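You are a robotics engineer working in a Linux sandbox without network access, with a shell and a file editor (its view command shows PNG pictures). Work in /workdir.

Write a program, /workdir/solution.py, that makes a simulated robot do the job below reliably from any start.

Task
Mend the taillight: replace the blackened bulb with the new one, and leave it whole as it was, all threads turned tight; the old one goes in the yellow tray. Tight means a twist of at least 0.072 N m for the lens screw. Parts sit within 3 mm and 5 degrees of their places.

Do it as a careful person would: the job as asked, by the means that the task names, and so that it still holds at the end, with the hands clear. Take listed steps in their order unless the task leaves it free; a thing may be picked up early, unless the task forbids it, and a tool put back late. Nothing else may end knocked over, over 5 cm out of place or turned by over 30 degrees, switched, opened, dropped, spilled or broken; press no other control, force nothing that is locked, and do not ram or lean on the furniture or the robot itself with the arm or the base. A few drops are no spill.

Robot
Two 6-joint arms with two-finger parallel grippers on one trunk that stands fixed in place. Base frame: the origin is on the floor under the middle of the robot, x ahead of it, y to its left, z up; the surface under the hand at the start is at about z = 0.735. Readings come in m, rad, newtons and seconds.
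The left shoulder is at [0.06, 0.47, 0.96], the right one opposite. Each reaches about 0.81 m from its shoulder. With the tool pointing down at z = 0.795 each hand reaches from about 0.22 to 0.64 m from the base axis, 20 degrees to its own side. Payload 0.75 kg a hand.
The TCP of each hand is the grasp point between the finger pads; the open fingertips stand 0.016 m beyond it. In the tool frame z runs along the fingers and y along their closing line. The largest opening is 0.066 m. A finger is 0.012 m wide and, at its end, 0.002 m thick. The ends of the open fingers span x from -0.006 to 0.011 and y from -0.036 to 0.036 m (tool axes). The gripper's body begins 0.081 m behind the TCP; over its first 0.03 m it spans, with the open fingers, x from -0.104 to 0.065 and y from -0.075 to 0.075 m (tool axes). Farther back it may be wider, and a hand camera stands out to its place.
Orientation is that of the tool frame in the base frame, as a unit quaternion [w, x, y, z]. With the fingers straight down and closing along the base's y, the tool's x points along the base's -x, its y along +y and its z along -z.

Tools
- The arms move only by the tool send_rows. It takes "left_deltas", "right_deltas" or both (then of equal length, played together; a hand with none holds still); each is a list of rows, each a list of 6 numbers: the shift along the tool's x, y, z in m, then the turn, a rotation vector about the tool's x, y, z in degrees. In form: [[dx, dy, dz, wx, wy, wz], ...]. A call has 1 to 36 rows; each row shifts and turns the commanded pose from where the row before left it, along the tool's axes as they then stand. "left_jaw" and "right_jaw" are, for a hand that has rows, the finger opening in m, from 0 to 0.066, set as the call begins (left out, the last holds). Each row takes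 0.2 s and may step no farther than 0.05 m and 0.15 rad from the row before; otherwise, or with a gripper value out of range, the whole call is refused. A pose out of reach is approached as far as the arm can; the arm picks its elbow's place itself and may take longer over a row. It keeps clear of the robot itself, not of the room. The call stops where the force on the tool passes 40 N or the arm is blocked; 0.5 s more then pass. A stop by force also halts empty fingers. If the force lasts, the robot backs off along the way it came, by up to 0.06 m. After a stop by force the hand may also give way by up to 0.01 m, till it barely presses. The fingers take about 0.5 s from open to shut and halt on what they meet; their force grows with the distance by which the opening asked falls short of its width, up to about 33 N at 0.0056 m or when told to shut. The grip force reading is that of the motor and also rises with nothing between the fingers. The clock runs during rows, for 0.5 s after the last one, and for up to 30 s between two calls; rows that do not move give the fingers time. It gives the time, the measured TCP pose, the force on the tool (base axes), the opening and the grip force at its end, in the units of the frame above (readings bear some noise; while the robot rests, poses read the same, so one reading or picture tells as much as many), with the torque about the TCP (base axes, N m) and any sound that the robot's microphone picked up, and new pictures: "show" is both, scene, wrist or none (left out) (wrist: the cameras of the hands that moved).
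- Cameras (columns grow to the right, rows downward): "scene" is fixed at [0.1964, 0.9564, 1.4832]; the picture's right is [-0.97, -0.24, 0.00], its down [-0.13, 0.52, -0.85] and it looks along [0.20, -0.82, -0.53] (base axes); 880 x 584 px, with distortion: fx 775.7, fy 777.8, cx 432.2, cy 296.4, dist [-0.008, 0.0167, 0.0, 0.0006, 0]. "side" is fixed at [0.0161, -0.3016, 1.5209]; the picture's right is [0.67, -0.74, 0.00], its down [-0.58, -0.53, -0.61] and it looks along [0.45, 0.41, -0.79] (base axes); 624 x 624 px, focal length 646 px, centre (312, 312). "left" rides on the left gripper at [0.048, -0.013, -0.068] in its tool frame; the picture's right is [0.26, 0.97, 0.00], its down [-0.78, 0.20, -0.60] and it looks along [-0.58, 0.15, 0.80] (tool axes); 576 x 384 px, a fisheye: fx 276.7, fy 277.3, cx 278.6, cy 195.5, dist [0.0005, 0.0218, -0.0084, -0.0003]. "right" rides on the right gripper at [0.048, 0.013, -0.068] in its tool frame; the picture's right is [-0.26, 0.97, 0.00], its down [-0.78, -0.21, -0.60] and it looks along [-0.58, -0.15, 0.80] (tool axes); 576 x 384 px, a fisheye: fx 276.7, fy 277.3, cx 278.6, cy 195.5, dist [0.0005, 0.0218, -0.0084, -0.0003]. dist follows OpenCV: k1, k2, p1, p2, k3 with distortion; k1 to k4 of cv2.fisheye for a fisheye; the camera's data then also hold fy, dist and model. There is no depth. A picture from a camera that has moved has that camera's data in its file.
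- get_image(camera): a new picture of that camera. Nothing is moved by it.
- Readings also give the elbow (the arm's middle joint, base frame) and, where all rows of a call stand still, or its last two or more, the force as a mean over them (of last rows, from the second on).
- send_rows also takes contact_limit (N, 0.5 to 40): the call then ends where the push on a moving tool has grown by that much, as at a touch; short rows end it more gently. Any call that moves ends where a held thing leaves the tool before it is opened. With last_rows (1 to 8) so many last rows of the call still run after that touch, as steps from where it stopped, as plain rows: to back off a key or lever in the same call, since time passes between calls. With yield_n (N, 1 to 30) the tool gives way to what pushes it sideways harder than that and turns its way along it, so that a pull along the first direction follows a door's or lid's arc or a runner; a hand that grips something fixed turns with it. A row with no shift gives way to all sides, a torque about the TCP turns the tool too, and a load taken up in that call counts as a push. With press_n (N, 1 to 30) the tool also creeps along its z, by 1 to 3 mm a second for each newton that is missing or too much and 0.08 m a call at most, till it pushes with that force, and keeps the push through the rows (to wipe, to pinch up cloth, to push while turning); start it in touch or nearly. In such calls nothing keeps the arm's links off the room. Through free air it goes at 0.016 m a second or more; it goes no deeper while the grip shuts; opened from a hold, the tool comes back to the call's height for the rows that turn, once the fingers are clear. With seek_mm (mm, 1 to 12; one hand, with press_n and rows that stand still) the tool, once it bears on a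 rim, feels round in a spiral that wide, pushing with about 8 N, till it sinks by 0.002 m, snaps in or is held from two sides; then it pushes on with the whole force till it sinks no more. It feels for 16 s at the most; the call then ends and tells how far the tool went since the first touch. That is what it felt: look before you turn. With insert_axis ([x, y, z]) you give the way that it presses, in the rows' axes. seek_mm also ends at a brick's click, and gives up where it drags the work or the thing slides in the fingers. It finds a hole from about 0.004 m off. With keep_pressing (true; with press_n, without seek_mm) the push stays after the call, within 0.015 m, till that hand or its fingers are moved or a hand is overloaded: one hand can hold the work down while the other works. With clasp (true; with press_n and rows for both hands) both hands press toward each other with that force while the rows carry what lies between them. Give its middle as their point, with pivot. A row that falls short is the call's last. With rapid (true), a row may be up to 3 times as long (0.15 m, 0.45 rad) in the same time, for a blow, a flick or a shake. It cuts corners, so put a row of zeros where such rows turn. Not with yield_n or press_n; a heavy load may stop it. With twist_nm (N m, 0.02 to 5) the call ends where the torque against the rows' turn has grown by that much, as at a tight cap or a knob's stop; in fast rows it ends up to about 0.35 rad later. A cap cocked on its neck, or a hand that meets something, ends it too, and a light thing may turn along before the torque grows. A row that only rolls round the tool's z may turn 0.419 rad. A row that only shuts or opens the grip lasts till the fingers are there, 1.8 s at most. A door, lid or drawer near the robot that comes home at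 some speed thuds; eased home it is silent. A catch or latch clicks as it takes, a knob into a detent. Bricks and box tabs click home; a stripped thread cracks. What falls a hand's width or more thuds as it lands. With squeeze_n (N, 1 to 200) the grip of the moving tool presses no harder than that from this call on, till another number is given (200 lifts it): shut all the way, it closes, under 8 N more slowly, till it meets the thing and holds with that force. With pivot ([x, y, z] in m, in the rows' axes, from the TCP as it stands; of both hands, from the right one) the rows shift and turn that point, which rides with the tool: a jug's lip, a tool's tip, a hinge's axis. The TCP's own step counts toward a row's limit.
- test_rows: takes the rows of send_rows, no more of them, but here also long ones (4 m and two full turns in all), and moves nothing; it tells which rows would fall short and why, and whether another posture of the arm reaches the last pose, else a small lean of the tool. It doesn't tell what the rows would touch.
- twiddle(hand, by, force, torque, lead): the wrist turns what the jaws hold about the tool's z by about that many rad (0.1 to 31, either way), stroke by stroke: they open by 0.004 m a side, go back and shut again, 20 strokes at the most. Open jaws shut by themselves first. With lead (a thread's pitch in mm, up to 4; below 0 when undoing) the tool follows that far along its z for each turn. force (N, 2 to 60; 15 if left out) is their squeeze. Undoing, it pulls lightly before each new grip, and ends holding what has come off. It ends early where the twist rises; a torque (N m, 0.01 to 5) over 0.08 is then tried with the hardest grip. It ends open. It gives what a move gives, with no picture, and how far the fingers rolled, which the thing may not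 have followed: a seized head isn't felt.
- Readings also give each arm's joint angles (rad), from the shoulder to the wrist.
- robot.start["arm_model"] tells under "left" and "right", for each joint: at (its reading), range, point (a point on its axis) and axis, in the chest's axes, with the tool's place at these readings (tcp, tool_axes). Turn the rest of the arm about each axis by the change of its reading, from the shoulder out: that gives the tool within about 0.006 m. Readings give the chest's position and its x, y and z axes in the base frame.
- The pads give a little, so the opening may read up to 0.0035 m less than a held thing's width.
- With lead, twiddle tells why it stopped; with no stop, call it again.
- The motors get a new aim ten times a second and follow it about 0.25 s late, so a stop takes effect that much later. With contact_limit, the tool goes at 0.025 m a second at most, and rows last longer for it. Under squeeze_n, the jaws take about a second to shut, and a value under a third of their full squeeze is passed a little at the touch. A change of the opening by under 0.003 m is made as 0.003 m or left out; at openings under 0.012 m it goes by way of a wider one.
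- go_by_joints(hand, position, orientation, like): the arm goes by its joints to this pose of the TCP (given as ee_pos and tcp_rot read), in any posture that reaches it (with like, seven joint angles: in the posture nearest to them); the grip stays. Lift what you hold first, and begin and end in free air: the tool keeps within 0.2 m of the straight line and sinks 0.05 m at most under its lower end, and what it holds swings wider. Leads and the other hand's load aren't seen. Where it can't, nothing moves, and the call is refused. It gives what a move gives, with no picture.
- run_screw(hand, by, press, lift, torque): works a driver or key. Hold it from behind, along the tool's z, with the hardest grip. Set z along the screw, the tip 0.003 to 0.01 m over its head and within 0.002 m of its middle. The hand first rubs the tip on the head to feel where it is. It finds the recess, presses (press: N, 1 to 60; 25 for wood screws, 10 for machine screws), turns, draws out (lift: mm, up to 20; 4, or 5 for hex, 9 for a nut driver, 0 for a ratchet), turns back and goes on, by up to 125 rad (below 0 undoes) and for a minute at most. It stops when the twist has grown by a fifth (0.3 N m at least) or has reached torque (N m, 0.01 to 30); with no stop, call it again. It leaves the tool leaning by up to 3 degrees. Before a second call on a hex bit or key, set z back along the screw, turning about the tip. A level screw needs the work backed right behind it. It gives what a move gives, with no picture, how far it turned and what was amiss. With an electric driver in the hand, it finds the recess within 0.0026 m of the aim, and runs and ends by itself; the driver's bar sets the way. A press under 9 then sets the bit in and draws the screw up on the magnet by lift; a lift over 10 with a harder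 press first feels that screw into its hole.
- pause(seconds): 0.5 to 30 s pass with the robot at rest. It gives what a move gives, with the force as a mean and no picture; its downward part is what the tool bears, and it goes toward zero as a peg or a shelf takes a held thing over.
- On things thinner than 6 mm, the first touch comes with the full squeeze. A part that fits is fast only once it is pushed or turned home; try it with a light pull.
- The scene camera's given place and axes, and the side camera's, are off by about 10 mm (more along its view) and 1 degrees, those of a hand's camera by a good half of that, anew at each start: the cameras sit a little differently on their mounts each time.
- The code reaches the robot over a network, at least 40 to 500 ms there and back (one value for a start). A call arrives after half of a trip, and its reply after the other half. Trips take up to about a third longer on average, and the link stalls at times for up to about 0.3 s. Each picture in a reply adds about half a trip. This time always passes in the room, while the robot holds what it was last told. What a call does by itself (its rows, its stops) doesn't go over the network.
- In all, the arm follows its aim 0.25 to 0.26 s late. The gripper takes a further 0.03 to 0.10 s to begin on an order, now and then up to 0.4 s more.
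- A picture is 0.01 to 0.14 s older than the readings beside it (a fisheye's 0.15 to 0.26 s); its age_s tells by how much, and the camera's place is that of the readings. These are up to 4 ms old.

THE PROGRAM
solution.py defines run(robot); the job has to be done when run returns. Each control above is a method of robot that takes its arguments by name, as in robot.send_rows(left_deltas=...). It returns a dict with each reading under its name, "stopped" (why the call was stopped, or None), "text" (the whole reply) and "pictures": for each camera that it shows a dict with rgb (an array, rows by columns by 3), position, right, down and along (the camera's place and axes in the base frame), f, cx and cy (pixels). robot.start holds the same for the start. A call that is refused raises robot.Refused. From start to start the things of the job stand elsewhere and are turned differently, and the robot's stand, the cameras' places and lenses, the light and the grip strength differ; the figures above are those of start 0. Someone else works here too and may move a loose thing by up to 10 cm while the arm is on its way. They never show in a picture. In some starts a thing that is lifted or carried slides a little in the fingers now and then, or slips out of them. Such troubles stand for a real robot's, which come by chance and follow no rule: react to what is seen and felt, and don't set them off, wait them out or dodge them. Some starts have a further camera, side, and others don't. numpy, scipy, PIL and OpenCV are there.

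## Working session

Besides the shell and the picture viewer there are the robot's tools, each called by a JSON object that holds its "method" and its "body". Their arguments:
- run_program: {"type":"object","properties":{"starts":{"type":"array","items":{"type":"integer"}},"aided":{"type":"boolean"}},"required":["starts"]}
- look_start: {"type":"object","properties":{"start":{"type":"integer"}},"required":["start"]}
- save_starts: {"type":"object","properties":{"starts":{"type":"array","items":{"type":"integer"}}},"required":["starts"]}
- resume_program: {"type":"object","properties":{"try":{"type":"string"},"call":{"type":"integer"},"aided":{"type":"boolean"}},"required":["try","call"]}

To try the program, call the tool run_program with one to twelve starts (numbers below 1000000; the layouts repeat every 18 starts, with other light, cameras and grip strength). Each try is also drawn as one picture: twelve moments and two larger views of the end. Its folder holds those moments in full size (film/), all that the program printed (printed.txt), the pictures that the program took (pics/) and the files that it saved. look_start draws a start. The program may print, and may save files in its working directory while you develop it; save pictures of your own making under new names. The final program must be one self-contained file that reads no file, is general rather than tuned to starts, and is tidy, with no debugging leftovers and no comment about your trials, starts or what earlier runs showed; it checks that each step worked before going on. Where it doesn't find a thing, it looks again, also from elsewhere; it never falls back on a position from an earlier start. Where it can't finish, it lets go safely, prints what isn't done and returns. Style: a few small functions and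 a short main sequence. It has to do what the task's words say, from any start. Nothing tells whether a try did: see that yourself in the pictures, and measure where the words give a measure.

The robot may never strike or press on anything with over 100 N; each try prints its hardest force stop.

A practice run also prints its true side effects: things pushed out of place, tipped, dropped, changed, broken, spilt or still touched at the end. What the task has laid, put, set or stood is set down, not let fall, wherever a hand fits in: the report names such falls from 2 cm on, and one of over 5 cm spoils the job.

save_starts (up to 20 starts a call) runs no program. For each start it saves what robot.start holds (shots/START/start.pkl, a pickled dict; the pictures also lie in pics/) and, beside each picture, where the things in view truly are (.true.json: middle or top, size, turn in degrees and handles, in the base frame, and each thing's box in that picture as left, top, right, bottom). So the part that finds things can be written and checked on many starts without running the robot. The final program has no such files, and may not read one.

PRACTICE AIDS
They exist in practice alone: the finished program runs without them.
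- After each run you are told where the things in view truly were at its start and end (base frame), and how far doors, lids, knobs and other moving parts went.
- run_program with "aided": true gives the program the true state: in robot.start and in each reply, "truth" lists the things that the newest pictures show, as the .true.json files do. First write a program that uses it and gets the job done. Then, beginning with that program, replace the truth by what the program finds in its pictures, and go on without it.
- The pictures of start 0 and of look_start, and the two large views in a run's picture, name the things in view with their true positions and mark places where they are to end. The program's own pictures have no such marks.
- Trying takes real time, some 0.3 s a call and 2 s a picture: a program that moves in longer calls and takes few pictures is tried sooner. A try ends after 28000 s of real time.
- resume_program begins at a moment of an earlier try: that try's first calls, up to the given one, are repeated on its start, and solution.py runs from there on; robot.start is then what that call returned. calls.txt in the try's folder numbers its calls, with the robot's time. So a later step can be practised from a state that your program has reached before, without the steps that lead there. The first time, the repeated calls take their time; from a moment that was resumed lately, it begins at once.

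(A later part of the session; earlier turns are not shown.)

```bash
cd /workdir/dev; sed -n 1,300p steps.py
```

```text
# ---------------------------------------------------------------- looking round

SAFE = 0.88                                                      # height of the TCP for travelling
BENCH = [[0.42, -0.05], [0.32, 0.15], [0.38, -0.22], [0.33, 0.33]]     # places to look at for what is lost


def lift_clear(arm, height=SAFE):
    if arm.pose()[2, 3] < height - 0.01:
        arm.rise(height - arm.pose()[2, 3] + 0.005)


def park(arm):
    rest = down([0.22, 0.38 * arm.side, 1.0], -0.5 * arm.side)
    if norm(arm.pose() - rest) > 0.3:
        lift_clear(arm)
        arm.travel(rest)


def look_at(arm, point, distance, veer=0.0, tilt=0.1, roll=0.0):
    """A view of a point from the arm's own side, tilted as far as its reach needs; None if there is no such pose."""
    heading = bearing(point - arm.shoulder) - arm.side * veer
    for more in np.arange(0, 0.7, 0.1):
        target = down(point, heading, tilt + more) @ frame(turn=roll * Z) @ frame([0.3 * distance - 0.023, 0, -distance])
        if arm.margin(target) > 0.05:
            lift_clear(arm, min(SAFE, target[2, 3]))
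            arm.travel(target)
            return arm.look()


def vantages(arm, points, distance=0.22):
    """Views of these places on the bench, then the same from other sides."""
    for veer, roll in ((0, 0), (0.5, 0.6), (-0.3, -1.2)):
        for point in points:
            view = look_at(arm, np.r_[point[:2], BOARD], distance, veer, roll=roll)
            if view is not None:
                yield view


def find_lens(arm, guess, height=TOP):
    """The pose of the lens that stands at this height, in its place or off it."""
    arm.grip(0.066)
    for view in vantages(arm, [guess, *BENCH]):
        rays = see_screws(view, height)
        if rays is not None:
            lens = lens_between(view, rays)
            if abs(lens[2, 3] - height) < 0.05:
                return lens
    raise Trouble("the lens is not to be seen")


def solve_offsets(arm, lens, sights):
    """The joint offsets and the lens's pose that explain the sights of its screws, and each sight's error."""
    def placed(values):
        return frame([*values[6:8], TOP], values[8] * Z)

    def errors(values):
        heads = apply(placed(values), np.outer(SCREWS, X) + HEAD * Z)
        return np.array([np.cross(apply(inv(arm.chain(joints + values[:6]) @ arm.mount), heads), rays)
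                         for joints, rays in sights])

    values, spread = np.r_[np.zeros(6), lens[:2, 3], bearing(lens[:, 0])], np.array([0.002, 0.01, 0.01, 0.05, 0.05, 0.05])
    for loss in ("soft_l1", "cauchy"):
        values = least_squares(lambda v: np.r_[errors(v).ravel() / 0.0006, v[:6] / spread], values, loss=loss, x_scale=0.01).x
    return values[:6], placed(values), norm(errors(values), axis=-1).max(1)


def calibrate(arm, guess):
    """Find how the camera sits and what the joint readings lack, from views of the closed taillight. Gives its pose."""
    for _ in range(3):
        lens, views, sights = find_lens(arm, guess), [], []
        middle = np.r_[lens[:2, 3], TOP]
        for distance, veer, tilt, roll in ((0.14, 0, 0.1, 0), (0.09, 0, 0.1, 1.5), (0.1, 0, 0.1, 2.7), (0.09, 0, 0.1, -1.5),
                                            (0.13, -0.6, 0.5, 0), (0.12, 0.6, 0.5, 0), (0.12, 0.5, 0.85, 2), (0.13, 0, 0.65, 0)):
            view = look_at(arm, middle, distance, veer, tilt, roll)
            rays = see_screws(view) if view else None
            if rays is not None:
                seen = lens_between(view, rays)
                order = 1 if seen[:, 0] @ lens[:, 0] > 0 else -1
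                middle = np.r_[seen[:2, 3], TOP]
                sights.append((view.joints, rays[::order] @ view.camera[:3, :3]))
                views.append(view)
                if len(views) < 6:
                    arm.grip(0.025)
                    views.append(arm.look())
                    arm.grip(0.066)
        if len(sights) >= 5:
            arm.mount, share = fit_mount(MOUNTS[arm.name], views)
            arm.offsets, lens, errors = solve_offsets(arm, lens, sights)
            log("calibrate", arm.name, share, (arm.mount - MOUNTS[arm.name])[:3, 3] * 1e3, np.degrees(arm.offsets), errors * 1e3, lens[:2, 3], np.degrees(bearing(lens[:, 0])))
            if share > 0.5 and np.sum(errors < 0.002) >= max(5, len(sights) - 1):
                return lens
    raise Trouble(f"the {arm.name} arm's pictures do not agree")


def align(arms, lenses):
    """Turn each arm's frame about its waist until both see the taillight in the same place. Gives that pose."""
    def turned(angles):
        return [frame(arm.shoulder, angle * Z) @ frame(-arm.shoulder) @ lens for arm, angle, lens in zip(arms, angles, lenses)]

    angles = least_squares(lambda a: np.r_[np.subtract(*turned(a))[:2, 3] / 0.002, a / 0.03], [0, 0], loss="cauchy").x
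    for arm, angle in zip(arms, angles):
        arm.offsets[0] += angle
    log("align", np.degrees(angles))
    return turned(angles)[1]


def close_views(arm, point, distance=0.08, rolls=(-0.9, 0.9)):
    """Views of a point from close by, with the camera on several sides of it."""
    arm.grip(0.066)
    views = [look_at(arm, point, distance, roll=roll) for roll in rolls]
    if None in views:
        raise Trouble(f"the {arm.name} arm cannot look at {point.round(3)}")
    return views


def level(pose, height):
    return frame([*pose[:2, 3], height], bearing(pose[:, 0]) * Z)


def facing(pose, like):
    """The pose, or its half turn if that points more like another."""
    return pose if pose[:, 0] @ like[:, 0] > 0 else pose @ frame(turn=np.pi * Z)


def across(pose):
    """The pose with its x axis to the robot's right."""
    return facing(pose, frame(turn=-np.pi / 2 * Z))


def measure_lens(arm, guess, height=TOP):
    """The exact pose of the lens, turned as near as may be to the guess."""
    for attempt in range(4):
        lens = level(find_lens(arm, guess[:, 3], height) if attempt else guess, height)
        views = close_views(arm, lens[:3, 3])
        lens, share = fit(views, LENS, search(views[0], LENS, lens, 0.012, 0.07), rise=0.006)
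        log("lens", arm.name, share, lens[:3, 3], np.degrees(bearing(lens[:, 0])), np.degrees(lens[:2, 2]))
        if share > 0.6:
            return facing(lens, guess)
    raise Trouble("the lens cannot be made out")


def measure_body(arm, guess):
    """The exact pose of the open taillight, turned as near as may be to the guess, and the views that gave it."""
    for body in chain([guess], filter(lambda pose: pose is not None, map(see_body, vantages(arm, [guess[:, 3], *BENCH])))):
        views = close_views(arm, body[:3, 3] - 0.02 * Z)
        fits = [fit(views, BODY, search(views[0], BODY, body @ frame(turn=half * Z), 0.012, 0.07)) for half in (0, np.pi)]
        body, share = max(fits, key=lambda found: found[1])
        log("body", arm.name, share, body[:3, 3], np.degrees(bearing(body[:, 0])), np.degrees(body[:2, 2]))
        if share > 0.55:
            return facing(level(body, TOP), guess), views
    raise Trouble("the taillight's body cannot be made out")


def survey(arm, points):
    arm.grip(0.066)
    return bare_ground(list(islice(vantages(arm, points), len(points) + 2)))


def under(pose, half_x, half_y):
    """Map of a rectangle about a pose."""
    return (np.abs(apply(inv(pose), MAP)[..., :2]) < [half_x, half_y]).all(-1)


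def places(near, height, *needs):
    """Level poses for which each (map, half length, half width) has room; the roomiest and nearest come first."""
    points, yaws, room = MAP[::6, ::6].reshape(-1, 3), np.array([0, 0.2, -0.2, 0.4, -0.4]), 0.015
    for bare, half_x, half_y in needs:
        depth = (distance_transform_edt(bare) - distance_transform_edt(~bare)) * PITCH
        area = grid(np.linspace(-half_x, half_x, 15), np.linspace(-half_y, half_y, 7), [0])
        cells = [(points[:, None] + apply(frame(turn=(yaw - np.pi / 2) * Z), area) - MAP[0, 0]) / PITCH for yaw in yaws]
        room = np.minimum(room, nearest(depth, np.array(cells)[..., :2]).min(-1))
    worth = room - 0.05 * norm(points[:, :2] - near[:2], axis=1) - 0.01 * np.abs(yaws)[:, None]
    for turn, k in zip(*np.unravel_index(np.argsort(-worth, axis=None), worth.shape)):
        if room[turn, k] > -0.015:
            yield frame(points[k] + height * Z, (yaws[turn] - np.pi / 2) * Z)


def first(choices, lack):
    for choice in choices:
        return choice
    raise Trouble(lack)


def get_ready(bench):
    """Calibrate both arms. Gives the taillight's place, and a bare one where both hands can work on it."""
    left, right = arms = bench.arms
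    lenses = []
    for arm in arms:
        lenses.append(calibrate(alone(bench, arm), lenses[0][:2, 3] if lenses else [0.4, 0]))
    home = bench.light = align(arms, lenses)
    board, table = np.logical_or(survey(right, [[0.33, -0.12], [0.33, 0.0]]),
                                 survey(alone(bench, left), [[0.33, 0.08], [0.3, 0.25], [0.44, 0.14]]))
    board |= under(home, 0.085, 0.055)
    spots = places([0.33, 0.03], TOP, (board, 0.07, 0.045), (binary_closing(board | table, iterations=7), 0.135, 0.02))
    return home, first((spot for spot in spots if right.margin(spot @ HOLD, spot @ PIN) > 0.1
                        and left.margin(spot @ PULL, spot @ down(0.06 * Z), spot @ down(0.06 * Z, np.pi)) > 0.1),
                       "there is no room to work in")


# ---------------------------------------------------------------- taking and putting

def alone(bench, worker):
    """Park the other arm, and give this one."""
    for arm in bench.arms:
        if arm is not worker:
            park(arm)
    return worker


def hover(arm, target, height=0.05):
    lift_clear(arm, min(SAFE, target[2, 3] + height))
    arm.travel(frame(height * Z) @ target)


def take(arm, width, squeeze):
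    gap = arm.grip(0, squeeze, 3)
    log("take", arm.name, gap)
    if abs(gap - width) > 0.004:
        raise Trouble(f"the {arm.name} hand has not got hold")


def release(arm):
    """Ease off, open the fingers and lift them clear."""
    arm.go(arm.angles() + arm.sag, 0.03)
    arm.grip(min(arm.gap() + 0.016, 0.066), rows=2)
    arm.rise(0.06)


def set_down(arm, target, force=4):
    arm.reach(frame(0.006 * Z) @ target, 0.001, 0.002, 5)
    arm.move(target)
    arm.press(force)
    log("set", (arm.pose() - target)[:3, 3] * 1e3, arm.gap())
    release(arm)


def let_go(arm):
    """After a trouble: lower what the hand still holds until it stands, and release it."""
    with suppress(Trouble):
        arm.go(arm.aim)
    with suppress(Trouble):
        while arm.shut and arm.gap() > 0.015 and arm.meant()[2, 3] > max(TABLE, arm.pose()[2, 3] - 0.008):
            arm.rise(-0.006)
    with suppress(Trouble):
        if arm.pose()[2, 3] < SAFE:
            release(arm)


# ---------------------------------------------------------------- the lens

HEIGHT = 0.043     # of the lens
WIDTH = 0.0555     # gap of the fingers on the lens


def lens_grasp(arm, *lenses):
    """The least tilted hold across the lens, in its frame, that the arm reaches at all these poses; or None."""
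    for tilt, heading in product(np.arange(0, 0.9, 0.1), [0, np.pi]):
        grasp = down(-0.004 * Z, heading, tilt)
        if arm.margin(*[frame(rise * Z) @ lens @ grasp for lens in lenses for rise in (0, 0.06)]) > 0.1:
            return grasp


def take_lens(arm, lens, grasp, squeeze=15):
    """Grip the lens. Gives how it lies in the tool frame."""
    if grasp is None:
        raise Trouble("the lens is out of reach")
    hover(arm, lens @ grasp)
    arm.reach(frame(0.025 * Z) @ lens @ grasp)
    arm.reach(lens @ grasp)
    take(arm, WIDTH, squeeze)
    held = inv(arm.pose()) @ lens
    held[1, 3] = 0
    return held


def pass_over(arm, target, height):
    """Take what the hand holds over to a pose, with the TCP at this height."""
    arm.rise(height - arm.meant()[2, 3])
    arm.move(frame((height - target[2, 3]) * Z) @ target)


def carry(bench, goal):
    """Carry the closed taillight by its lens to a goal."""
    for _ in range(3):
        grasps = [(arm, lens_grasp(arm, bench.light, goal)) for arm in bench.arms]
        able = sorted([(grasp[2, 2], k) for k, (_, grasp) in enumerate(grasps) if grasp is not None])
        arm = alone(bench, bench.arms[first(able, "the taillight is out of reach")[1]])
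        lens = bench.light = level(measure_lens(arm, bench.light), TOP)
        if norm((lens - goal)[:2, 3]) < 0.008 and lens[:, 0] @ goal[:, 0] > np.cos(0.06):
            return
        held = take_lens(arm, lens, lens_grasp(arm, lens, goal))
        try:
            pass_over(arm, goal @ inv(held), TOP + 0.037)
            set_down(arm, goal @ inv(held))
        finally:
            bench.light = level(arm.pose() @ held, TOP)
    raise Trouble("the taillight does not stay where it is put")
```

```bash
cd /workdir/dev; sed -n 300,600p steps.py; cat t9.py dbg.py mk.sh off.py; cat t11.py
```

```text
def take_off_lens(bench):
    """Stand the lens, with its loose screws in it, on a bare place."""
    left = alone(bench, bench.arms[0])
    _, table = survey(left, [[0.3, 0.33], [0.3, 0.2]])
    lens = across(level(measure_lens(left, bench.light), TOP))
    rests = places([0.3, 0.28], TABLE + HEIGHT, (table & ~under(lens, 0.17, 0.08), 0.07, 0.04))
    rest = first((rest for rest in rests if lens_grasp(left, rest, lens) is not None), "there is no room for the lens")
    target = rest @ inv(take_lens(left, lens, lens_grasp(left, rest, lens)))
    pass_over(left, target, TOP + 0.044)
    set_down(left, target)
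    bench.lens = rest


def put_on_lens(bench):
    """Set the lens on the body with its screws in their posts."""
    left = alone(bench, bench.arms[0])
    bench.light, _ = measure_body(left, bench.light)
    body, lens = across(bench.light), measure_lens(left, bench.lens, TABLE + HEIGHT)
    held = take_lens(left, lens, lens_grasp(left, lens, body))
    pass_over(left, body @ inv(held), TOP + 0.044)
    view = left.look()
    seen, share = fit([view], LENS, view.tool @ held)
    log("in hand", share, (inv(view.tool) @ seen - held)[:3, 3] * 1e3)
    target = body @ inv(held)
    left.reach(frame(0.02 * Z) @ target, 0.0008, 0.002, 6)
    st(left, "over"); left.look()
    left.move(frame(0.008 * Z) @ target); st(left, "half"); left.look()
    set_down(left, target, 6)
    bench.light = level(measure_lens(left, bench.light), TOP)


# ---------------------------------------------------------------- the screws

HOLD = down([0.047, 0, -0.01], np.pi, 0.87)     # the right hand on the lens, while the left works at its other end
WOUND = -2.85                                   # the left wrist's angle at one end of a stroke
LEAD = 0.0007                                   # a screw's advance in one turn
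FREE = 0.005                                    # how far a screw has risen when its thread lets go


def hold_lens(bench):
    """Press the taillight down by the right end of its lens. Gives the lens's pose with x to that end."""
    right = alone(bench, bench.arms[1])
    bench.light = level(measure_lens(right, bench.light), TOP)
    take_lens(right, across(bench.light), HOLD, 20)
    right.press(6)
    return across(bench.light)


def upright(arm, point, wrist):
    """The tool pointing down at a point, with the wrist at this angle."""
    target = down(point, bearing(point - arm.shoulder))
    return target @ frame(turn=(wrist - arm.joints(target)[5]) * Z)


def find_head(arm, lens):
    """Hover over the left screw and find its head from three sides. Gives it and the wrist angles of a stroke."""
    point = apply(lens, [SCREWS[0], 0, HEAD + 0.002])
    stroke = WOUND, arm.joints(lens @ down([SCREWS[0], 0, TIP]))[5] - 0.8
    arm.grip(0.04)
    hover(arm, upright(arm, point + 0.035 * Z, stroke[1]), 0.015)
    arm.reach(upright(arm, point + 0.035 * Z, stroke[1]))
    views = []
    for wrist in np.linspace(stroke[1], stroke[0], 3):
        arm.roll_to(wrist)
        views.append(arm.look())
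    rays, contrasts = zip(*[disc(view, redness(view.rgb), point, 0.0043, 0.008) for view in views])
    head, miss = crossing(views, rays)
    log("head", (head - point + 0.002 * Z) * 1e3, miss * 1e3, np.array(contrasts))
    if miss > 0.001 or min(contrasts) < 0.1:
        raise Trouble("a screw's head cannot be made out")
    return head, stroke


def turn_screw(arm, head, start, end, advance):
    """Turn a screw with the fingertips, in as many strokes as its advance takes. Yields how far the wrist lags in each."""
    target = upright(arm, np.r_[head[:2], TOP + TIP], start) @ frame(-0.0015 * X)
    arm.roll_to(start, jaw=0.018)
    arm.reach(frame(0.004 * Z) @ target, 0.001, 0.002, 6)
    roll = np.outer(np.linspace(0, end - start, int(abs(end - start) / 0.41) + 2), np.eye(6)[5])
    lifted, pressed, eased = (arm.loaded(force, arm.joints(target) + arm.sag) for force in (-3.5, 8, 2))
    arm.send([pressed] * 2)
    for _ in range(int(advance / LEAD * 2 * np.pi / abs(end - start)) + 1):
        arm.send([pressed] * 4 + [*(eased + roll)], 0, squeeze_n=200)
        gap, lag = arm.gap(), abs(arm.aim[5] - arm.angles()[5])
        print(f"({gap * 1e3:.1f} {lag * 1e3:.0f} {arm.read('moment')[2]:.2f})", end=" ")
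        arm.send([lifted + roll[-1]] * 3 + [*(lifted + roll[::-1])] + [pressed] * 2, 0.018)
        if not 0.005 < gap < 0.01:
            raise Trouble("the fingers have missed a screw's head")
        yield lag


def undo_screw(bench):
    """Turn the left screw out of its post; it stays in the lens."""
    (left, right), lens = bench.arms, hold_lens(bench)
    for _ in range(3):
        head, stroke = find_head(left, lens)
        risen = head[2] - TOP - HEAD
        moving = risen > FREE / 2
        list(turn_screw(left, head, *stroke[::-1], max(FREE + (0.0014 if moving else -0.0012) - risen, 0.001)))
        release(left)
        if moving:
            lift_clear(left)
            return release(right)
    raise Trouble("a lens screw does not come loose")


def tighten_screw(bench):
    """Turn the left screw home until the fingers slip on its head."""
    (left, right), lens = bench.arms, hold_lens(bench)
    for _ in range(3):
        head, stroke = find_head(left, lens)
        risen = head[2] - TOP - HEAD
        list(turn_screw(left, head, *stroke, max(risen - 0.0005, 0.0015)))
        release(left)
        print(things(left, "lens screw"))
        if risen < 0.0015:
            lift_clear(left)
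            return release(right)
    raise Trouble("a lens screw does not go in")


# ---------------------------------------------------------------- the bulbs
# A bulb's frame has its origin in the middle of the glass and z towards the stub.

LEAN = 0.96                                     # tilt of a hand at the socket
SEAT = down(-0.014 * Z)                         # a seated bulb, in the taillight's frame
PINCH = np.array([0.002, 0, 0.006])             # the middle of a held bulb's glass, in the tool frame
PULL = down(SEAT[:3, 3], 0, LEAN) @ frame(-PINCH)                            # the left hand on the old bulb
PIN = down([0.008, 0, -0.0382], np.pi, LEAN) @ frame([-0.0086, 0, -TIP])     # the right fingertips on the body beside it
ALOFT = 0.826                                   # height at which a held bulb clears all else


def approach(arm, target, opening):
    """Come to a pose from behind and above."""
    arm.grip(opening)
    hover(arm, target @ frame(-0.03 * Z), 0.04)
    arm.reach(frame(0.015 * Z) @ target @ frame(-0.01 * Z))
    arm.reach(target)


def pull_bulb(bench):
    """Pull the old bulb out with the left hand while the right one pins the body. Gives its pose in the tool frame."""
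    left, right = bench.arms
    body, _ = measure_body(alone(bench, right), bench.light)
    approach(right, across(body) @ PIN, 0.05)
    pinned = right.aim
    right.press(10); st(right, "pinned")
    approach(left, across(bench.light) @ PULL, 0.034)
    take(left, 2 * GLASS, 200); st(left, "pinch")
    rest, bulb, held = left.aim, bench.light @ SEAT, inv(left.pose()) @ bench.light @ SEAT
    for force in range(8, 37, 4):
        right.go(right.loaded(min(force + 6, 32), pinned), 0.04)
        left.go(left.loaded(-force, rest), 0.04)
        print(force, apply(left.pose(), held[:3, 3]) - bulb[:3, 3], left.read("ft_force"), left.gap(), left.reading["right_ee_pos"], left.reading["right_ft_force"])
        if apply(left.pose(), held[:3, 3])[2] > bulb[2, 3] + 0.016:
            left.rise(ALOFT - left.meant()[2, 3])
            release(right)
            return held
    raise Trouble("the old bulb does not come out")


def laid(held, point, tool):
    """The pose, turned like this tool's, in which the held bulb rests on a point."""
    bulb = tool @ held
    return frame(point + max(GLASS, 0.005 - STUB * bulb[2, 2]) * Z - bulb[:3, 3]) @ tool


def find_tray(arm):
    for view in vantages(arm, [[0.38, 0.17], [0.4, 0.05], [0.35, 0.3], [0.4, -0.1]]):
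        seen = see_tray(view)
        if seen is not None and seen[1]:
            return seen[0]
    raise Trouble("the tray is not to be seen")


def discard_bulb(bench):
    """Take the old bulb out and lay it in the tray."""
    left = alone(bench, bench.arms[0])
    left.grip(0.066)
    tray = find_tray(left)
    bench.light, _ = measure_body(left, bench.light)
    held = pull_bulb(bench)
    left.look()
    targets = (laid(held, tray, down(tray, bearing(tray - left.shoulder), tilt)) for tilt in np.arange(0, 0.9, 0.1))
    target = first((pose for pose in targets if left.margin(pose, frame(0.06 * Z) @ pose) > 0.1), "the tray is out of reach")
    pass_over(left, target, ALOFT)
    left.look()
    set_down(left, target, 2)
    look_at(left, tray, 0.2)
    look_at(alone(bench, left), tray, 0.1)


def measure_bulb(arm, glass):
    """The exact pose of a bulb that lies at about this place; or None."""
    views = close_views(arm, glass, rolls=(-1.5, 0.3, 2.1))
    rays, contrasts = zip(*[disc(view, -np.log(view.rgb.min(2) + 8), glass, GLASS, 0.012) for view in views])
    glass, miss = crossing(views, rays)
    stub, share = stub_direction(views, glass)
    log("bulb", glass, miss * 1e3, np.array(contrasts), stub, share)
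    if miss < 0.002 and share > 0.5:
        return frame(glass) @ swing(Z, stub)


def find_bulb(arm):
    arm.grip(0.066)
    for view in vantages(arm, [[0.42, -0.18], [0.42, -0.05], [0.33, -0.3], [0.33, 0.05]], 0.2):
        glass = see_glass(view)
        bulb = None if glass is None else measure_bulb(arm, glass)
        if bulb is not None:
            return bulb
    raise Trouble("the new bulb is not to be seen")


def seating(arm, body, held):
    """The tool's pose in which the held bulb is in the socket."""
    tool = across(body) @ down(0 * Z, np.pi * (arm.side < 0), LEAN)
    tool = swing((tool @ held)[:3, 2], -Z) @ tool
    return frame((body @ SEAT - tool @ held)[:3, 3]) @ tool


def bulb_grasps(arm, bulb, body):
    """The poses, best first, in which the arm can so take a lying bulb that it can also seat it."""
    for veer, lean in product((0, 0.25, -0.25, 0.5, -0.5), (0.9, 1.0, 0.75, 1.07)):
        tilt = np.arccos(-bulb[2, 2]) - lean
        grasp = down(bulb[:3, 3], bearing(bulb[:, 2]) + veer, tilt) @ frame(turn=np.pi * Z) @ frame(-PINCH)
        if tilt < 0.75 and arm.margin(grasp, frame(0.06 * Z) @ grasp, seating(arm, body, inv(grasp) @ bulb)) > 0.05:
            yield grasp


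def take_bulb(arm, bulb, grasp):
    """Pinch a lying bulb by its glass. Gives its pose in the tool frame."""
    arm.grip(0.034)
    hover(arm, grasp)
    arm.reach(frame(0.014 * Z) @ grasp, 0.001, 0.002, 5)
    arm.move(grasp)
    arm.press(3)
    log("down", (arm.pose() - grasp)[:3, 3] * 1e3)
    take(arm, 2 * GLASS, 200)
    held = inv(arm.pose()) @ bulb
    held[1, 3] = 0
    return held


def fit_bulb(bench):
    """Fetch the new bulb and push it into the socket."""
    left, right = bench.arms
    bench.light, _ = measure_body(alone(bench, right), bench.light)
    bulb = find_bulb(right)
    held = take_bulb(right, bulb, first(bulb_grasps(right, bulb, bench.light), "the new bulb is out of reach"))
    print("held", held[:3, 3], held[:3, 2])
    target = seating(right, bench.light, held)
    pass_over(right, target, ALOFT)
    right.reach(frame(0.022 * Z) @ target, 0.0008, 0.002, 6); st(right, "over")
    right.look()
    print(things(right, "new bulb", "body"))
    for tilt, roll in ((0.7, 0), (0.9, 0)):
        with suppress(Trouble):
            left.travel(across(bench.light) @ down(SEAT[:3, 3], 0, tilt) @ frame([0.01, 0, -0.085])); left.look()
    print("CLOCK over socket", right.reading["clock"], left.reading["clock"])
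    right.move(frame(0.01 * Z) @ target); st(right, "half"); left.look()
    right.move(target); st(right, "down"); left.look()
    rest = right.aim
    for force in (10, 18, 26):
        right.go(right.loaded(force, rest), 0.04); st(right, force); print((right.pose() - target)[:3, 3])
    left.look()
    release(right)
    left.look()
    print(things(right, "new bulb", "body"))
    lift_clear(left)
    bench.light, _ = measure_body(alone(bench, right), bench.light)


# ---------------------------------------------------------------- the job

def attempt(step, bench, *arguments):
    """Do a step; after a trouble, let go and begin it again with a new look."""
    for _ in range(TRIES):
        try:
            print("==", step.__name__, max(arm.reading["clock"] for arm in bench.arms))
            return step(bench, *arguments)
        except Trouble as trouble:
            print(f"{step.__name__}: {trouble}")
            for arm in bench.arms:
                let_go(arm)
    raise Trouble(step.__name__)
def run(robot):
    bench=begin(robot)
    try:
        bench.home, bench.spot = home, spot = attempt(get_ready, bench)
        print('spot',spot[:2,3],'home',home[:2,3])
        for pose in (spot, spot @ frame(turn=np.pi * Z)):
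            attempt(carry, bench, pose)
            attempt(undo_screw, bench)
        for step in (take_off_lens, discard_bulb, fit_bulb, put_on_lens, tighten_screw):
            attempt(step, bench)
        attempt(carry, bench, spot)
        attempt(tighten_screw, bench)
        attempt(carry, bench, home)
    except Trouble as e: print('TROUBLE',e)
    finally: save()


import pickle, sys
np.set_printoptions(precision=4,suppress=True,linewidth=200)
LOG=[]; _look=Arm.look; STATES={}; B=[]; TRIES=2; CALLS=[0]
def look(self):
    v=_look(self); p=dict(self.reading['pictures'][self.name]); p['rgb']=cv2.imencode('.png',p['rgb'])[1]
    f=sys._getframe(1); tags=[]
    while f: tags.append(f.f_code.co_name); f=f.f_back
    LOG.append(dict(h=self.name,p=p,q=v.joints,tool=v.tool,mount=self.mount,offsets=self.offsets.copy(),truth=self.reading.get('truth'),t=self.reading['clock'],gap=v.gap,tag=tags[:7],light=getattr(B[0],'light',None))); return v
Arm.look=look
def log(*a): print(*[np.round(x,4) if isinstance(x,(float,np.floating)) else x for x in a])
def state(): return dict(arms={x.name:{k:(v.copy() if hasattr(v,'copy') else v) for k,v in x.__dict__.items() if k not in('robot','reading')} for x in B[0].arms},bench={k:v for k,v in B[0].__dict__.items() if k!='arms'})
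def _rec(f):
    def g(self,*a,**k):
        try: return f(self,*a,**k)
        finally: STATES[self.reading['clock']]=state()
    return g
Arm.send=_rec(Arm.send); Arm.travel=_rec(Arm.travel)
_attempt=attempt
def attempt(step,bench,*a):
    STATES[max(arm.reading['clock'] for arm in bench.arms)]=state(); return _attempt(step,bench,*a)
def save(): pickle.dump(dict(log=LOG,states=STATES,**state()),open('log.pkl','wb'))
def begin(robot,run=None):
    bench=SimpleNamespace(arms=[Arm(robot,'left'),Arm(robot,'right')]); B.append(bench)
    if run:
        S=pickle.load(open(f'/workdir/runs/{run}/log.pkl','rb'))['states']; t=robot.start['clock']; k=min(S,key=lambda k:abs(k-t)); print('resumed',t,k)
        for a in bench.arms: a.__dict__.update(S[k]['arms'][a.name])
        bench.__dict__.update(S[k]['bench'])
    return bench
def things(a,*names):
    d={}
    if 'truth' not in a.reading: return ''
    for c in(a.name,):
        for t in a.robot.get_image(camera=c).get('truth') or []:
            if 'centre' in t and any(n in t['name'] for n in names): d[t['name'],tuple(t['centre'])]=(t['name'][:12],t['centre'],t.get('yaw'),t.get('tilt'))
    return list(d.values())
def st(a,tag=''):
    print(tag,a.name[0],'t',a.reading['clock'],a.pose()[:3,3],'F',a.read('ft_force'),'gap',a.read('finger_gap'),[l for l in a.reading['text'].split('\n') if not l.startswith(('left','right','chest','clock'))] or '')
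VERBOSE=False
#!/bin/bash
cd /workdir/dev; cat $(for f in "$@"; do echo $f.py; done) > ../solution.py; python3 -m py_compile ../solution.py
import sys,pickle,types; sys.path.insert(0,'/workdir/dev')
for f in('core','vision','steps'): exec(open(f'/workdir/dev/{f}.py').read())
from mont import mont
np.set_printoptions(precision=4,suppress=True,linewidth=200)
def log(*a): print(*a)
def arms(s=0):
    rob=types.SimpleNamespace(start=pickle.load(open(f'/workdir/shots/{s}/start.pkl','rb'))); return {h:Arm(rob,h) for h in('left','right')}
def views(run,final=False,pick=None):
    z=pickle.load(open(f'/workdir/runs/{run}/log.pkl','rb')); V=[]; A=arms()
    for i,l in enumerate(z['log']):
        if pick is not None and not pick(i,l): continue
        a=A[l['h']]; src=z['arms'][l['h']] if final else l; a.mount,a.offsets=src['mount'],src['offsets']; l['p']['rgb']=cv2.imdecode(l['p']['rgb'],1)
        q=np.zeros(7); q[JOINTS]=l['q']*a.signs; a.reading={a.name+'_joint angles':q,a.name+'_finger_gap':l['gap']}; v=View(l['p'],a); v.l=l; v.i=i; V.append(v)
    return V,z
def draw(v,*Ps,scale=2,crop=None,mask=False,gamma=0.7):
    im=(255*(v.l['p']['rgb'][:,:,::-1]/255.)**gamma).astype(np.uint8)
    if mask: im[...,1][v.clear==0]//=2
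    im=cv2.resize(im,None,fx=scale,fy=scale,interpolation=cv2.INTER_CUBIC); cols=[(0,255,0),(255,0,255),(255,255,0),(0,255,255),(255,128,0)]
    for k,P in enumerate(Ps):
        for u in v.pixels(np.reshape(P,(-1,3))):
            if np.all(np.abs(u)<5000): cv2.circle(im,tuple(int(round(a)) for a in ((u+0.5)*scale-0.5)*16),18,cols[k%5],-1,cv2.LINE_AA,4)
    if crop is not None:
        c=(v.pixels(crop[0])*scale).astype(int); w,h=crop[1]; c=np.clip(c,0,np.array(im.shape[1::-1])-1); im=np.pad(im,((h,h),(w,w),(0,0)))[c[1]+h//2:c[1]+h//2+h,c[0]+w//2:c[0]+w//2+w]
    return im
def top(m): return np.ascontiguousarray(np.swapaxes(m,0,1)[::-1,::-1])
def tr(a):
    t=a.reading.get('truth') or []; s=[x for x in t if x['name']=='lens screw' and x['centre'][1]>0.05]; l=[x for x in t if 'red tail' in x['name']]
    return (s[0]['centre'],s[0]['yaw'],s[0]['tilt']) if s else None, l[0]['yaw'] if l else None
def strokes(arm,head,start,end,n,ecc,look=True):
    target = upright(arm, np.r_[head[:2], TOP + TIP], start) @ frame(-ecc * X)
    arm.roll_to(start, jaw=0.018)
    arm.reach(frame(0.004 * Z) @ target, 0.001, 0.002, 6)
    roll = np.outer(np.linspace(0, end - start, int(abs(end - start) / 0.41) + 2), np.eye(6)[5])
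    lifted, pressed, eased = (arm.loaded(force, arm.joints(target) + arm.sag) for force in (-3.5, 8, 2))
    arm.send([pressed] * 2)
    for k in range(n):
        arm.send([pressed]*4,0,squeeze_n=200); a=(apply(inv(arm.pose()),head)*1e3).round(1); g0=arm.gap()
        if look and k<2: arm.look()
        stop=''
        try: arm.send([*(eased + roll)])
        except Trouble as e: stop=str(e)[22:60]
        b=(apply(inv(arm.pose()),head)*1e3).round(1); lag=arm.aim[5]-arm.angles()[5]; g=arm.gap(); mz=arm.read('moment')[2]
        if look or stop: arm.look()
        print(k,a,b,g0,g,'lag %.0f Mz %.2f'%(lag*1e3,mz),tr(arm),stop)
        if stop: arm.grip(0.018); arm.go(np.r_[lifted[:5],arm.aim[5]]); arm.roll_to(lifted[5]); arm.send([pressed]*2)
        else: arm.send([lifted + roll[-1]] * 3 + [*(lifted + roll[::-1])] + [pressed] * 2, 0.018)
    release(arm)
def run(robot):
    bench=begin(robot,'047_start7'); L,R=bench.arms; lens=across(bench.light)
    try:
        L.sag=np.array([0, -0.019, -0.006, 0, 0, 0])
        for ecc in (0.0015,0.0,0.003):
            head,stroke=find_head(L,lens); print('ecc',ecc); strokes(L,head,*stroke[::-1],3,ecc)
        head,stroke=find_head(L,lens); strokes(L,head,*stroke,13,0.001)
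        head,stroke=find_head(L,lens); strokes(L,head,*stroke,9,0.001)
        find_head(L,lens)
    except Trouble as e: print('TROUBLE',e)
    finally: save()
```

View /workdir/start0/pics/000_side.png

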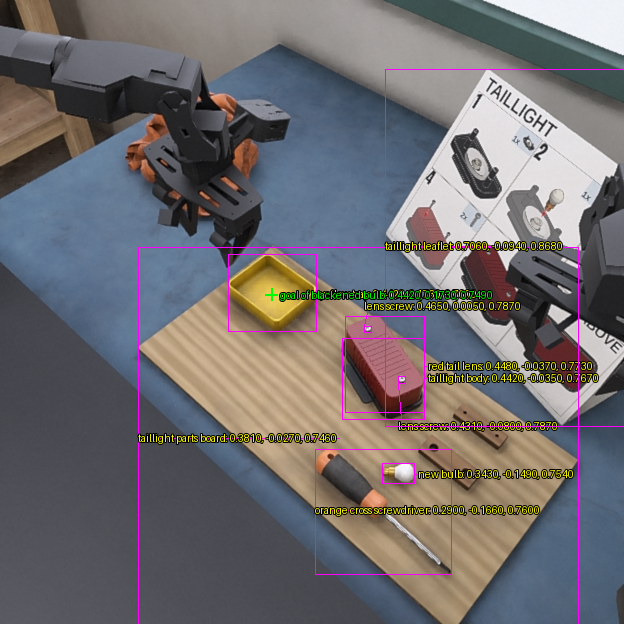

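```bash
cd /workdir/runs; ls -d 047* 049*; ls 047_start6; cut -c1-330 047_start6/printed.txt | head -90
```

```text
047_start1
047_start17
047_start6
047_start7
049_start7
calls.txt
film
film.png
log.pkl
pics
printed.txt
solution.py
== get_ready 0.0
calibrate left 0.9297 [ 7.0809 -0.0664 -2.3686] [ 0.     -0.2612  0.2909  1.443  -6.1979  0.3851] [0.8341 0.4913 0.8978 0.8907 1.4084 0.2615 0.6246] [ 0.3819 -0.0119] -100.8821
calibrate right 0.9595 [  6.7419   9.5306 -10.3947] [-0.     -0.1786 -0.1088  2.1851  1.5459  2.9002] [0.5161 0.1985 0.6155 0.6704 0.7736] [ 0.3465 -0.0072] -100.2833
align [-1.6507 -2.6599]
spot [0.275 0.053] home [ 0.3677 -0.021 ]
== carry 137.1
lens left 0.7907 [ 0.3677 -0.0207  0.7944] -102.7247 [-0.8889  1.3467]
take left 0.0554
set [-1.2123  3.6232 -0.4352] 0.0554
lens left 0.7651 [0.2743 0.0564 0.7935] -89.8791 [-0.5995  0.7995]
== undo_screw 198.8
lens right 0.7738 [0.2745 0.0563 0.7938] -90.1377 [-1.0458  0.1832]
take right 0.0554
head [ 0.1691 -0.7348 -0.5138] 0.0753 [0.6311 0.6858 0.4637]
(7.8 7 -0.03) (7.8 11 -0.04) (7.8 14 -0.06) (7.8 5 0.04) (7.8 9 0.03) (7.8 12 -0.02) (7.8 7 0.03) (7.8 7 0.02) (7.8 7 0.05) (7.8 9 -0.02) (7.8 5 0.04) (7.8 4 0.01) (7.8 5 0.03) (7.8 14 -0.08) (7.8 4 0.05) (7.8 7 0.04) head [ 3.0061 -0.7894  5.2688] 0.2483 [0.5466 0.5864 0.5157]
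(7.8 11 0.01) (7.8 2 0.02) (7.8 5 0.06) (7.8 5 0.02) == carry 432.0
lens left 0.7669 [0.2767 0.058  0.794 ] -91.7159 [-0.2802  0.8286]
take left 0.0554
set [0.2562 0.0491 1.5192] 0.0554
lens left 0.5583 [0.2758 0.0555 0.7931] 89.7094 [-1.8178  1.9339]
lens left 0.8061 [0.2758 0.0561 0.7929] -90.4143 [-1.6215  1.7162]
== undo_screw 500.2
lens right 0.7665 [0.2763 0.0561 0.7942] 89.6796 [-1.1636  0.1564]
take right 0.0554
head [ 1.671  -1.9885 -0.827 ] 0.2076 [0.6347 0.704  0.4741]
(7.8 5 -0.04) (7.8 7 -0.02) (7.8 7 -0.02) (7.8 12 -0.03) (7.8 9 -0.02) (7.8 5 0.05) (7.8 9 -0.04) (7.8 7 -0.02) (7.8 9 0.04) (7.8 11 0.05) (7.8 9 0.03) (7.8 9 0.02) (7.8 7 0.06) (7.8 14 0.06) (7.8 14 0.01) (7.8 11 0.03) (7.8 12 0.01) head [ 6.3322 -2.3778  4.3961] 0.3251 [0.5405 0.5548 0.535 ]
(7.8 7 0.03) (7.8 5 0.01) (7.8 9 -0.05) (7.8 12 -0.02) (7.8 3 0.02) (7.8 2 0.02) (7.8 3 0.00) == take_off_lens 755.8
lens left 0.7134 [0.2831 0.0548 0.793 ] 87.3443 [-1.5474  1.8523]
take left 0.0554
set [ 2.531  -1.1455  3.1701] 0.0554
== discard_bulb 811.2
body left 0.8274 [0.2824 0.0567 0.7943] 87.8395 [-0.172  -0.0234]
body right 0.7387 [0.2836 0.0565 0.794 ] 87.4331 [-0.2263  0.1031]
pinned r t 859.6 [0.2816 0.0379 0.7691] F [-1.8  0.4 17.7] gap 0.0497 
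take left 0.0216
pinch l t 872.7 [0.2817 0.0579 0.788 ] F [-1.5  0.5  0.3] gap 0.0216 
8 [ 0.0039 -0.0063  0.0113] [-0.1 -0.8 -5. ] 0.0216 [0.2581, 0.0424, 0.7621] [-1.7, -1.0, 26.4]
12 [ 0.006  -0.0126  0.0235] [-0.4 -1.  -4.4] 0.0216 [0.2582, 0.0425, 0.762] [-1.9, 1.2, 33.3]
set [ 1.055  -1.3976  7.199 ] 0.0216
== fit_bulb 935.3
body right 0.1492 [0.2697 0.066  0.8011] -87.5238 [-1.1893 -0.4042]
body right 0.1061 [0.1607 0.1107 0.7958] -87.443 [ 0.0041 -0.099 ]
fit_bulb: the right arm refused: it found no way there; nothing moved
== fit_bulb 974.5
body right 0.1466 [0.2825 0.0461 0.7873] -96.6263 [0.8073 0.6482]
body right 0.8261 [ 0.27   -0.0209  0.795 ] 10.5918 [-0.4279 -0.9284]
bulb [ 0.3299 -0.1987  0.7557] 0.1169 [0.6988 0.7255 0.8446] [-0.2619 -0.9358 -0.236 ] 0.7962
down [-0.2972  0.2009  1.4437]
take right 0.0216
held [0.0015 0.     0.0065] [0.7848 0.0002 0.6198]
over r t 1045.8 [ 0.2742 -0.0412  0.8294] F [0.5 0.8 2.5] gap 0.0216 
[('taillight bo', [0.261, -0.025, 0.767], 11.0, 0), ('new bulb', [0.271, -0.043, 0.815], -171.0, 11)]
CLOCK over socket 1047.1 973.2
half r t 1049.0 [ 0.2742 -0.0412  0.8294] F [1.4 0.7 2.4] gap 0.0216 
down r t 1051.6 [ 0.2742 -0.0412  0.8294] F [0.5 0.8 2.5] gap 0.0216 
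10 r t 1054.2 [ 0.2742 -0.0412  0.8294] F [-0.2 -0.9  2.9] gap 0.0216 
[ 0.0083 -0.0195  0.0432]
18 r t 1055.3 [ 0.2742 -0.0412  0.8294] F [0.6 0.  3.2] gap 0.0216 
[ 0.0083 -0.0195  0.0432]
26 r t 1056.5 [ 0.2742 -0.0412  0.8294] F [ 0.  -0.3  2.8] gap 0.0216 
[ 0.0083 -0.0195  0.0432]
[('taillight bo', [0.261, -0.025, 0.767], 11.0, 0), ('new bulb', [0.28, -0.012, 0.762], 173.0, 77)]
body right 0.5833 [ 0.2697 -0.0206  0.7935] 10.4142 [-0.9129 -0.588 ]
== put_on_lens 1080.4
body left 0.5405 [ 0.2692 -0.0227  0.7943] 10.8612 [-0.8778  0.6181]
body left 0.0607 [0.185  0.038  0.7886] -82.3477 [ 0.0086 -0.0461]
put_on_lens: the left arm cannot look at [ 0.212 -0.362  0.775]
== put_on_lens 1143.6
body left 0.6688 [ 0.2696 -0.0221  0.7944] 10.5032 [ 0.1654 -0.0377]
lens left 0.5906 [0.2964 0.3129 0.7765] -91.062 [-0.2609  0.6122]
lens left 0.7574 [0.2965 0.3122 0.777 ] -90.8334 [-0.3956  0.3207]
take left 0.0554
in hand 1.0 [-0.3505  0.1296 -0.8371]
over l t 1205.4 [ 0.2695 -0.0225  0.8095] F [-0.9  2.2 -2.1] gap 0.0554 
half l t 1208.2 [ 0.2706 -0.0252  0.8087] F [ 0.7 -1.8  2.3] gap 0.0554 
set [-0.2585  1.4293 -1.0589] 0.0554
lens left 0.8415 [ 0.2692 -0.0208  0.7943] 10.0283 [-0.254 -0.118]
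== tighten_screw 1233.4
lens right 0.858 [ 0.2695 -0.0196  0.7951] 10.0846 [-1.1615  1.2437]
take right 0.0
tighten_screw: the right hand has not got hold
== tighten_screw 1273.3
lens right 0.8402 [ 0.2695 -0.0196  0.7935] 9.7804 [-2.0592  0.1859]
take right 0.0
tighten_screw: the right hand has not got hold
TROUBLE tighten_screw
```

```bash
cd /workdir/runs; cut -c1-200 049*/printed.txt | head -50; cat /workdir/dev/mock.py | head -70
```

```text
resumed 664.1 664.1
head [1.5091 0.5521 3.9537] 0.0879 [0.7051 0.6148 0.5522]
ecc 0.0015
0 [-0.4  0.7  9.2] [-5.7 -5.4 10.2] 0.0078 0.0 lag 0 Mz 0.03 (([0.319, 0.085, 0.792], 40.0, 0), 91.0) stopped in row 8 (left hand): the held
1 [ 2.1 -0.3 10.7] [-1.7  0.7 10.2] 0.0078 0.0078 lag -15 Mz -0.09 (([0.325, 0.082, 0.792], 40.0, 0), 90.0) 
2 [0.1 0.3 9.9] [-0.9 -0.4  9.9] 0.0078 0.0078 lag -20 Mz -0.10 (([0.323, 0.083, 0.792], 40.0, 0), 90.0) 
head [0.2636 1.6668 3.0056] 0.2581 [0.6762 0.626  0.5407]
ecc 0.0
0 [-1.8  0.4 10.1] [-6.6 -4.  10.6] 0.0078 0.0 lag 0 Mz 0.03 (([0.324, 0.084, 0.792], 36.0, 0), 90.0) stopped in row 7 (left hand): the held
1 [-0.8 -2.4 12.5] [-0.2 -2.  12.4] 0.0 0.0 lag -8 Mz 0.02 (([0.329, 0.082, 0.792], 38.0, 0), 89.0) 
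2 [-0.9 -4.2 11.4] [-0.6 -0.4 12.5] 0.0051 0.0 lag 0 Mz -0.02 (([0.33, 0.081, 0.792], 37.0, 0), 88.0) stopped in row 4 (left hand): the held
head [ 8.498  -0.9622  4.1197] 0.2005 [0.5523 0.5281 0.617 ]
ecc 0.003
0 [1.4 0.7 9.4] [-4.8 -2.2  9.9] 0.0078 0.0 lag 0 Mz 0.04 (([0.327, 0.084, 0.792], 28.0, 0), 89.0) stopped in row 8 (left hand): the held
1 [ 1.1  6.3 10.5] [-4.1  1.  11.8] 0.0 0.0 lag -10 Mz -0.01 (([0.327, 0.084, 0.792], 32.0, 0), 88.0) 
2 [0.6 1.9 9.6] [-0.6  2.7 10.1] 0.0078 0.0 lag 0 Mz 0.01 (([0.322, 0.085, 0.792], 29.0, 0), 90.0) stopped in row 5 (left hand): the held
head [-2.7809  5.3097  4.4185] 0.1147 [0.703  0.6818 0.5155]
0 [ 1.4 -0.2  9.1] [-1.   1.5  9.6] 0.0078 0.0078 lag 9 Mz 0.08 (([0.316, 0.089, 0.792], -121.0, 0), 90.0) 
1 [ 1.2 -1.1  9.1] [-0.9  0.3  9.6] 0.0078 0.0078 lag 18 Mz 0.08 (([0.318, 0.088, 0.791], 87.0, 0), 90.0) 
2 [-0.3 -0.2  9.2] [-0.7  0.1  9.2] 0.0078 0.0078 lag 13 Mz 0.08 (([0.318, 0.088, 0.791], -65.0, 0), 90.0) 
3 [ 0.7 -0.9  8.7] [-1.5  1.2  8.7] 0.0078 0.0078 lag 18 Mz 0.10 (([0.318, 0.088, 0.791], 144.0, 0), 90.0) 
4 [ 0.3 -0.3  9.2] [-1.   0.5  9.2] 0.0078 0.0078 lag 15 Mz 0.09 (([0.318, 0.088, 0.79], -10.0, 0), 90.0) 
5 [ 1.  -0.8  8.7] [-0.8 -0.1  9.2] 0.0078 0.0078 lag 16 Mz 0.07 (([0.318, 0.089, 0.79], -161.0, 0), 91.0) 
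6 [ 0.6 -0.   9.6] [-1.5  1.2  8.7] 0.0078 0.0082 lag 16 Mz 0.04 (([0.317, 0.089, 0.79], 46.0, 0), 91.0) 
7 [ 1.6 -1.   8.9] [-2.3  1.2  9.1] 0.0078 0.0078 lag 11 Mz 0.04 (([0.316, 0.089, 0.789], -108.0, 0), 91.0) 
8 [ 1.4 -0.2  9.1] [-2.   1.1  9.6] 0.0078 0.0078 lag 15 Mz 0.08 (([0.316, 0.089, 0.789], 97.0, 0), 91.0) 
9 [-0.4 -0.7  9.2] [-0.7  0.4  9.2] 0.0078 0.0078 lag 9 Mz 0.08 (([0.318, 0.088, 0.788], -57.0, 0), 90.0) 
10 [ 0.8 -1.4  8.7] [-1.4  1.2  8.7] 0.0078 0.0078 lag 13 Mz 0.03 (([0.317, 0.088, 0.788], 150.0, 0), 90.0) 
11 [ 1.7 -0.6  8.9] [-1.9  1.1  9.1] 0.0078 0.0078 lag 11 Mz 0.06 (([0.316, 0.089, 0.788], -3.0, 0), 91.0) 
12 [ 0.3 -0.9  9.1] [-1.5  0.2  9.1] 0.0078 0.0078 lag 11 Mz 0.07 (([0.318, 0.088, 0.787], -154.0, 0), 90.0) 
head [-2.9052  6.2841 -1.4111] 0.1793 [0.7353 0.6846 0.506 ]
0 [ 2.  -0.1 14.9] [-0.9  2.3 15.4] 0.0078 0.0078 lag 10 Mz 0.02 (([0.315, 0.09, 0.787], 54.0, 0), 91.0) 
1 [ 0.9 -0.  14.7] [-1.3  2.6 14.9] 0.0078 0.0078 lag 10 Mz 0.02 (([0.313, 0.09, 0.787], 11.0, 0), 91.0) 
2 [ 1.1  0.5 15.1] [-0.9  3.3 15.6] 0.0078 0.0078 lag 17 Mz 0.06 (([0.313, 0.09, 0.787], 8.0, 0), 91.0) 
3 [ 1.2  0.1 14.9] [-1.6  3.7 14.9] 0.0078 0.0078 lag 25 Mz 0.12 (([0.313, 0.09, 0.787], 6.0, 0), 91.0) 
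4 [-0.4  0.5 15. ] [-0.4  2.1 15. ] 0.0078 0.0078 lag 18 Mz 0.09 (([0.316, 0.089, 0.787], 4.0, 0), 91.0) 
5 [ 0.2 -1.1 15.1] [-1.4  2.6 15.6] 0.0078 0.0078 lag 15 Mz 0.06 (([0.314, 0.09, 0.787], 3.0, 0), 91.0) 
6 [ 0.9  0.5 14.9] [-1.5  2.9 15.4] 0.0078 0.0078 lag 18 Mz 0.09 (([0.314, 0.09, 0.787], 1.0, 0), 91.0) 
7 [ 0.3  0.1 14.5] [-1.1  1.7 14.5] 0.0078 0.0078 lag 15 Mz 0.09 (([0.315, 0.089, 0.787], 0.0, 0), 91.0) 
8 [ 1.3 -0.9 14. ] [-0.9  2.7 14.5] 0.0078 0.0078 lag 13 Mz 0.06 (([0.314, 0.09, 0.787], -1.0, 0), 91.0) 
head [-2.2378  4.9665 -1.0963] 0.1726 [0.7197 0.7046 0.5015]
import sys,pickle,types,io,contextlib,traceback
for f in('core','vision','steps'): exec(open(f'/workdir/dev/{f}.py').read())
from plan import things as TH
np.set_printoptions(precision=3,suppress=True,linewidth=200)
TRIES=1; VERBOSE=False
def log(*a): pass
def st(*a): pass
def things(*a): return ''
W={}
def setq(a,q):
    r=dict(a.reading); j=np.zeros(7); j[JOINTS]=q*a.signs; r[a.name+'_joint angles']=j; r['clock']=W['t']; r['stopped']=None; a.reading=r
_send=Arm.send
def call(a,control,**k):
    rows=k.get(a.name+'_deltas')
    if rows:
        for r in rows:
            roll=norm(r[:5])<1e-6
            assert norm(r[:3])<=0.05 and np.radians(norm(r[3:]))<=(0.419 if roll else 0.15),('row',r)
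        W['t']+=0.2*len(rows)+0.75
    else: W['t']+=2.3
Arm.call=call
def send(a,path,jaw=None,**o):
    _send(a,path,jaw,**o); setq(a,a.aim-a.sag)
    if jaw is not None:
        fs=[f.name for f in traceback.extract_stack()]
        a.reading[a.name+'_finger_gap']=jaw or (0.008 if 'turn_screw' in fs else WIDTH if 'take_lens' in fs else 0.022)
Arm.send=send
_travel=Arm.travel
def travel(a,t): _travel(a,t); setq(a,a.aim-a.sag)
Arm.travel=travel
def look(a): a.send([a.aim]*2); return types.SimpleNamespace(tool=a.pose(),rgb=np.ones((2,2,3)))
Arm.look=look
def P(t,z): return frame([*t['centre'][:2],z],np.radians(t['yaw'])*Z)
def calibrate(a,g):
    W['t']+=60; a.travel(down([0.3,0.1*a.side,0.9])); return P(T['red tail lens'],TOP)
def measure_lens(a,g,height=TOP): close_views(a,g[:3,3]); return g
def measure_body(a,g): return g,close_views(a,g[:3,3]-0.02*Z)
def fit(v,s,p,**k): return p,1
def survey(a,pts):
    list(islice(vantages(a,pts),len(pts)+2))
    board=under(P(T['taillight parts board'],0),0.275,0.135); table=~under(P(T['taillight parts board'],0),0.285,0.145)&(MAP[...,0]>0.2)&(MAP[...,0]<0.5)
    for n,t in T.items():
        if n in('yellow tray','orange cross screwdriver','new bulb'): board&=~under(P(t,0),t['size'][0]/2+0.012,t['size'][1]/2+0.012)
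    b=P(T['taillight parts board'],0); board&=apply(inv(b),MAP)[...,0]<0.05
    return board,table
def disc(*a): return Z,1
def crossing(v,r):
    W['n']=W.get('n',0)+1; p=sys._getframe(1).f_locals['point']; fs=[f.name for f in traceback.extract_stack()]
    return p+(-0.002+[0.004,0][(W['n']+('tighten_screw' in fs))%2])*Z,0
def find_tray(a): next(vantages(a,[[0.38,0.17]])); return np.r_[T['yellow tray']['centre'][:2],0.749]
STUBS={0:140,2:15,3:-145,5:15,7:-110,9:-90,11:-92,13:0,14:15,15:125,16:147,17:135,1:-20,6:-135}
def find_bulb(a):
    g=np.r_[T['new bulb']['centre'][:2],BOARD+GLASS]; close_views(a,g,rolls=(-1.5,0.3,2.1)); h=np.radians(STUBS.get(S,0))
    return frame(g)@swing(Z,np.array([np.cos(h)*.978,np.sin(h)*.978,-.208]))
def begin(robot): return SimpleNamespace(arms=[Arm(robot,'left'),Arm(robot,'right')])
def save(): pass
exec(open(f'/workdir/dev/{sys.argv[1]}.py').read())
for S in map(int,sys.argv[2:]) if sys.argv[2:] else range(18):
    T=TH(S); W.clear(); W['t']=0
    rob=types.SimpleNamespace(start=pickle.load(open(f'/workdir/shots/{S}/start.pkl','rb')),send_rows=None,go_by_joints=None,Refused=KeyError)
    o=io.StringIO()
    try:
        with contextlib.redirect_stdout(o): run(rob)
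    except Exception: traceback.print_exc()
    L=o.getvalue().split('\n'); print(S,round(W['t']),[l for l in L if l.startswith(('spot','TROUBLE','Not')) or ': the' in l], T['new bulb']['yaw'],T['new bulb']['tilt'])
    if sys.argv[2:]: print([l for l in L if l.startswith('==')])
```

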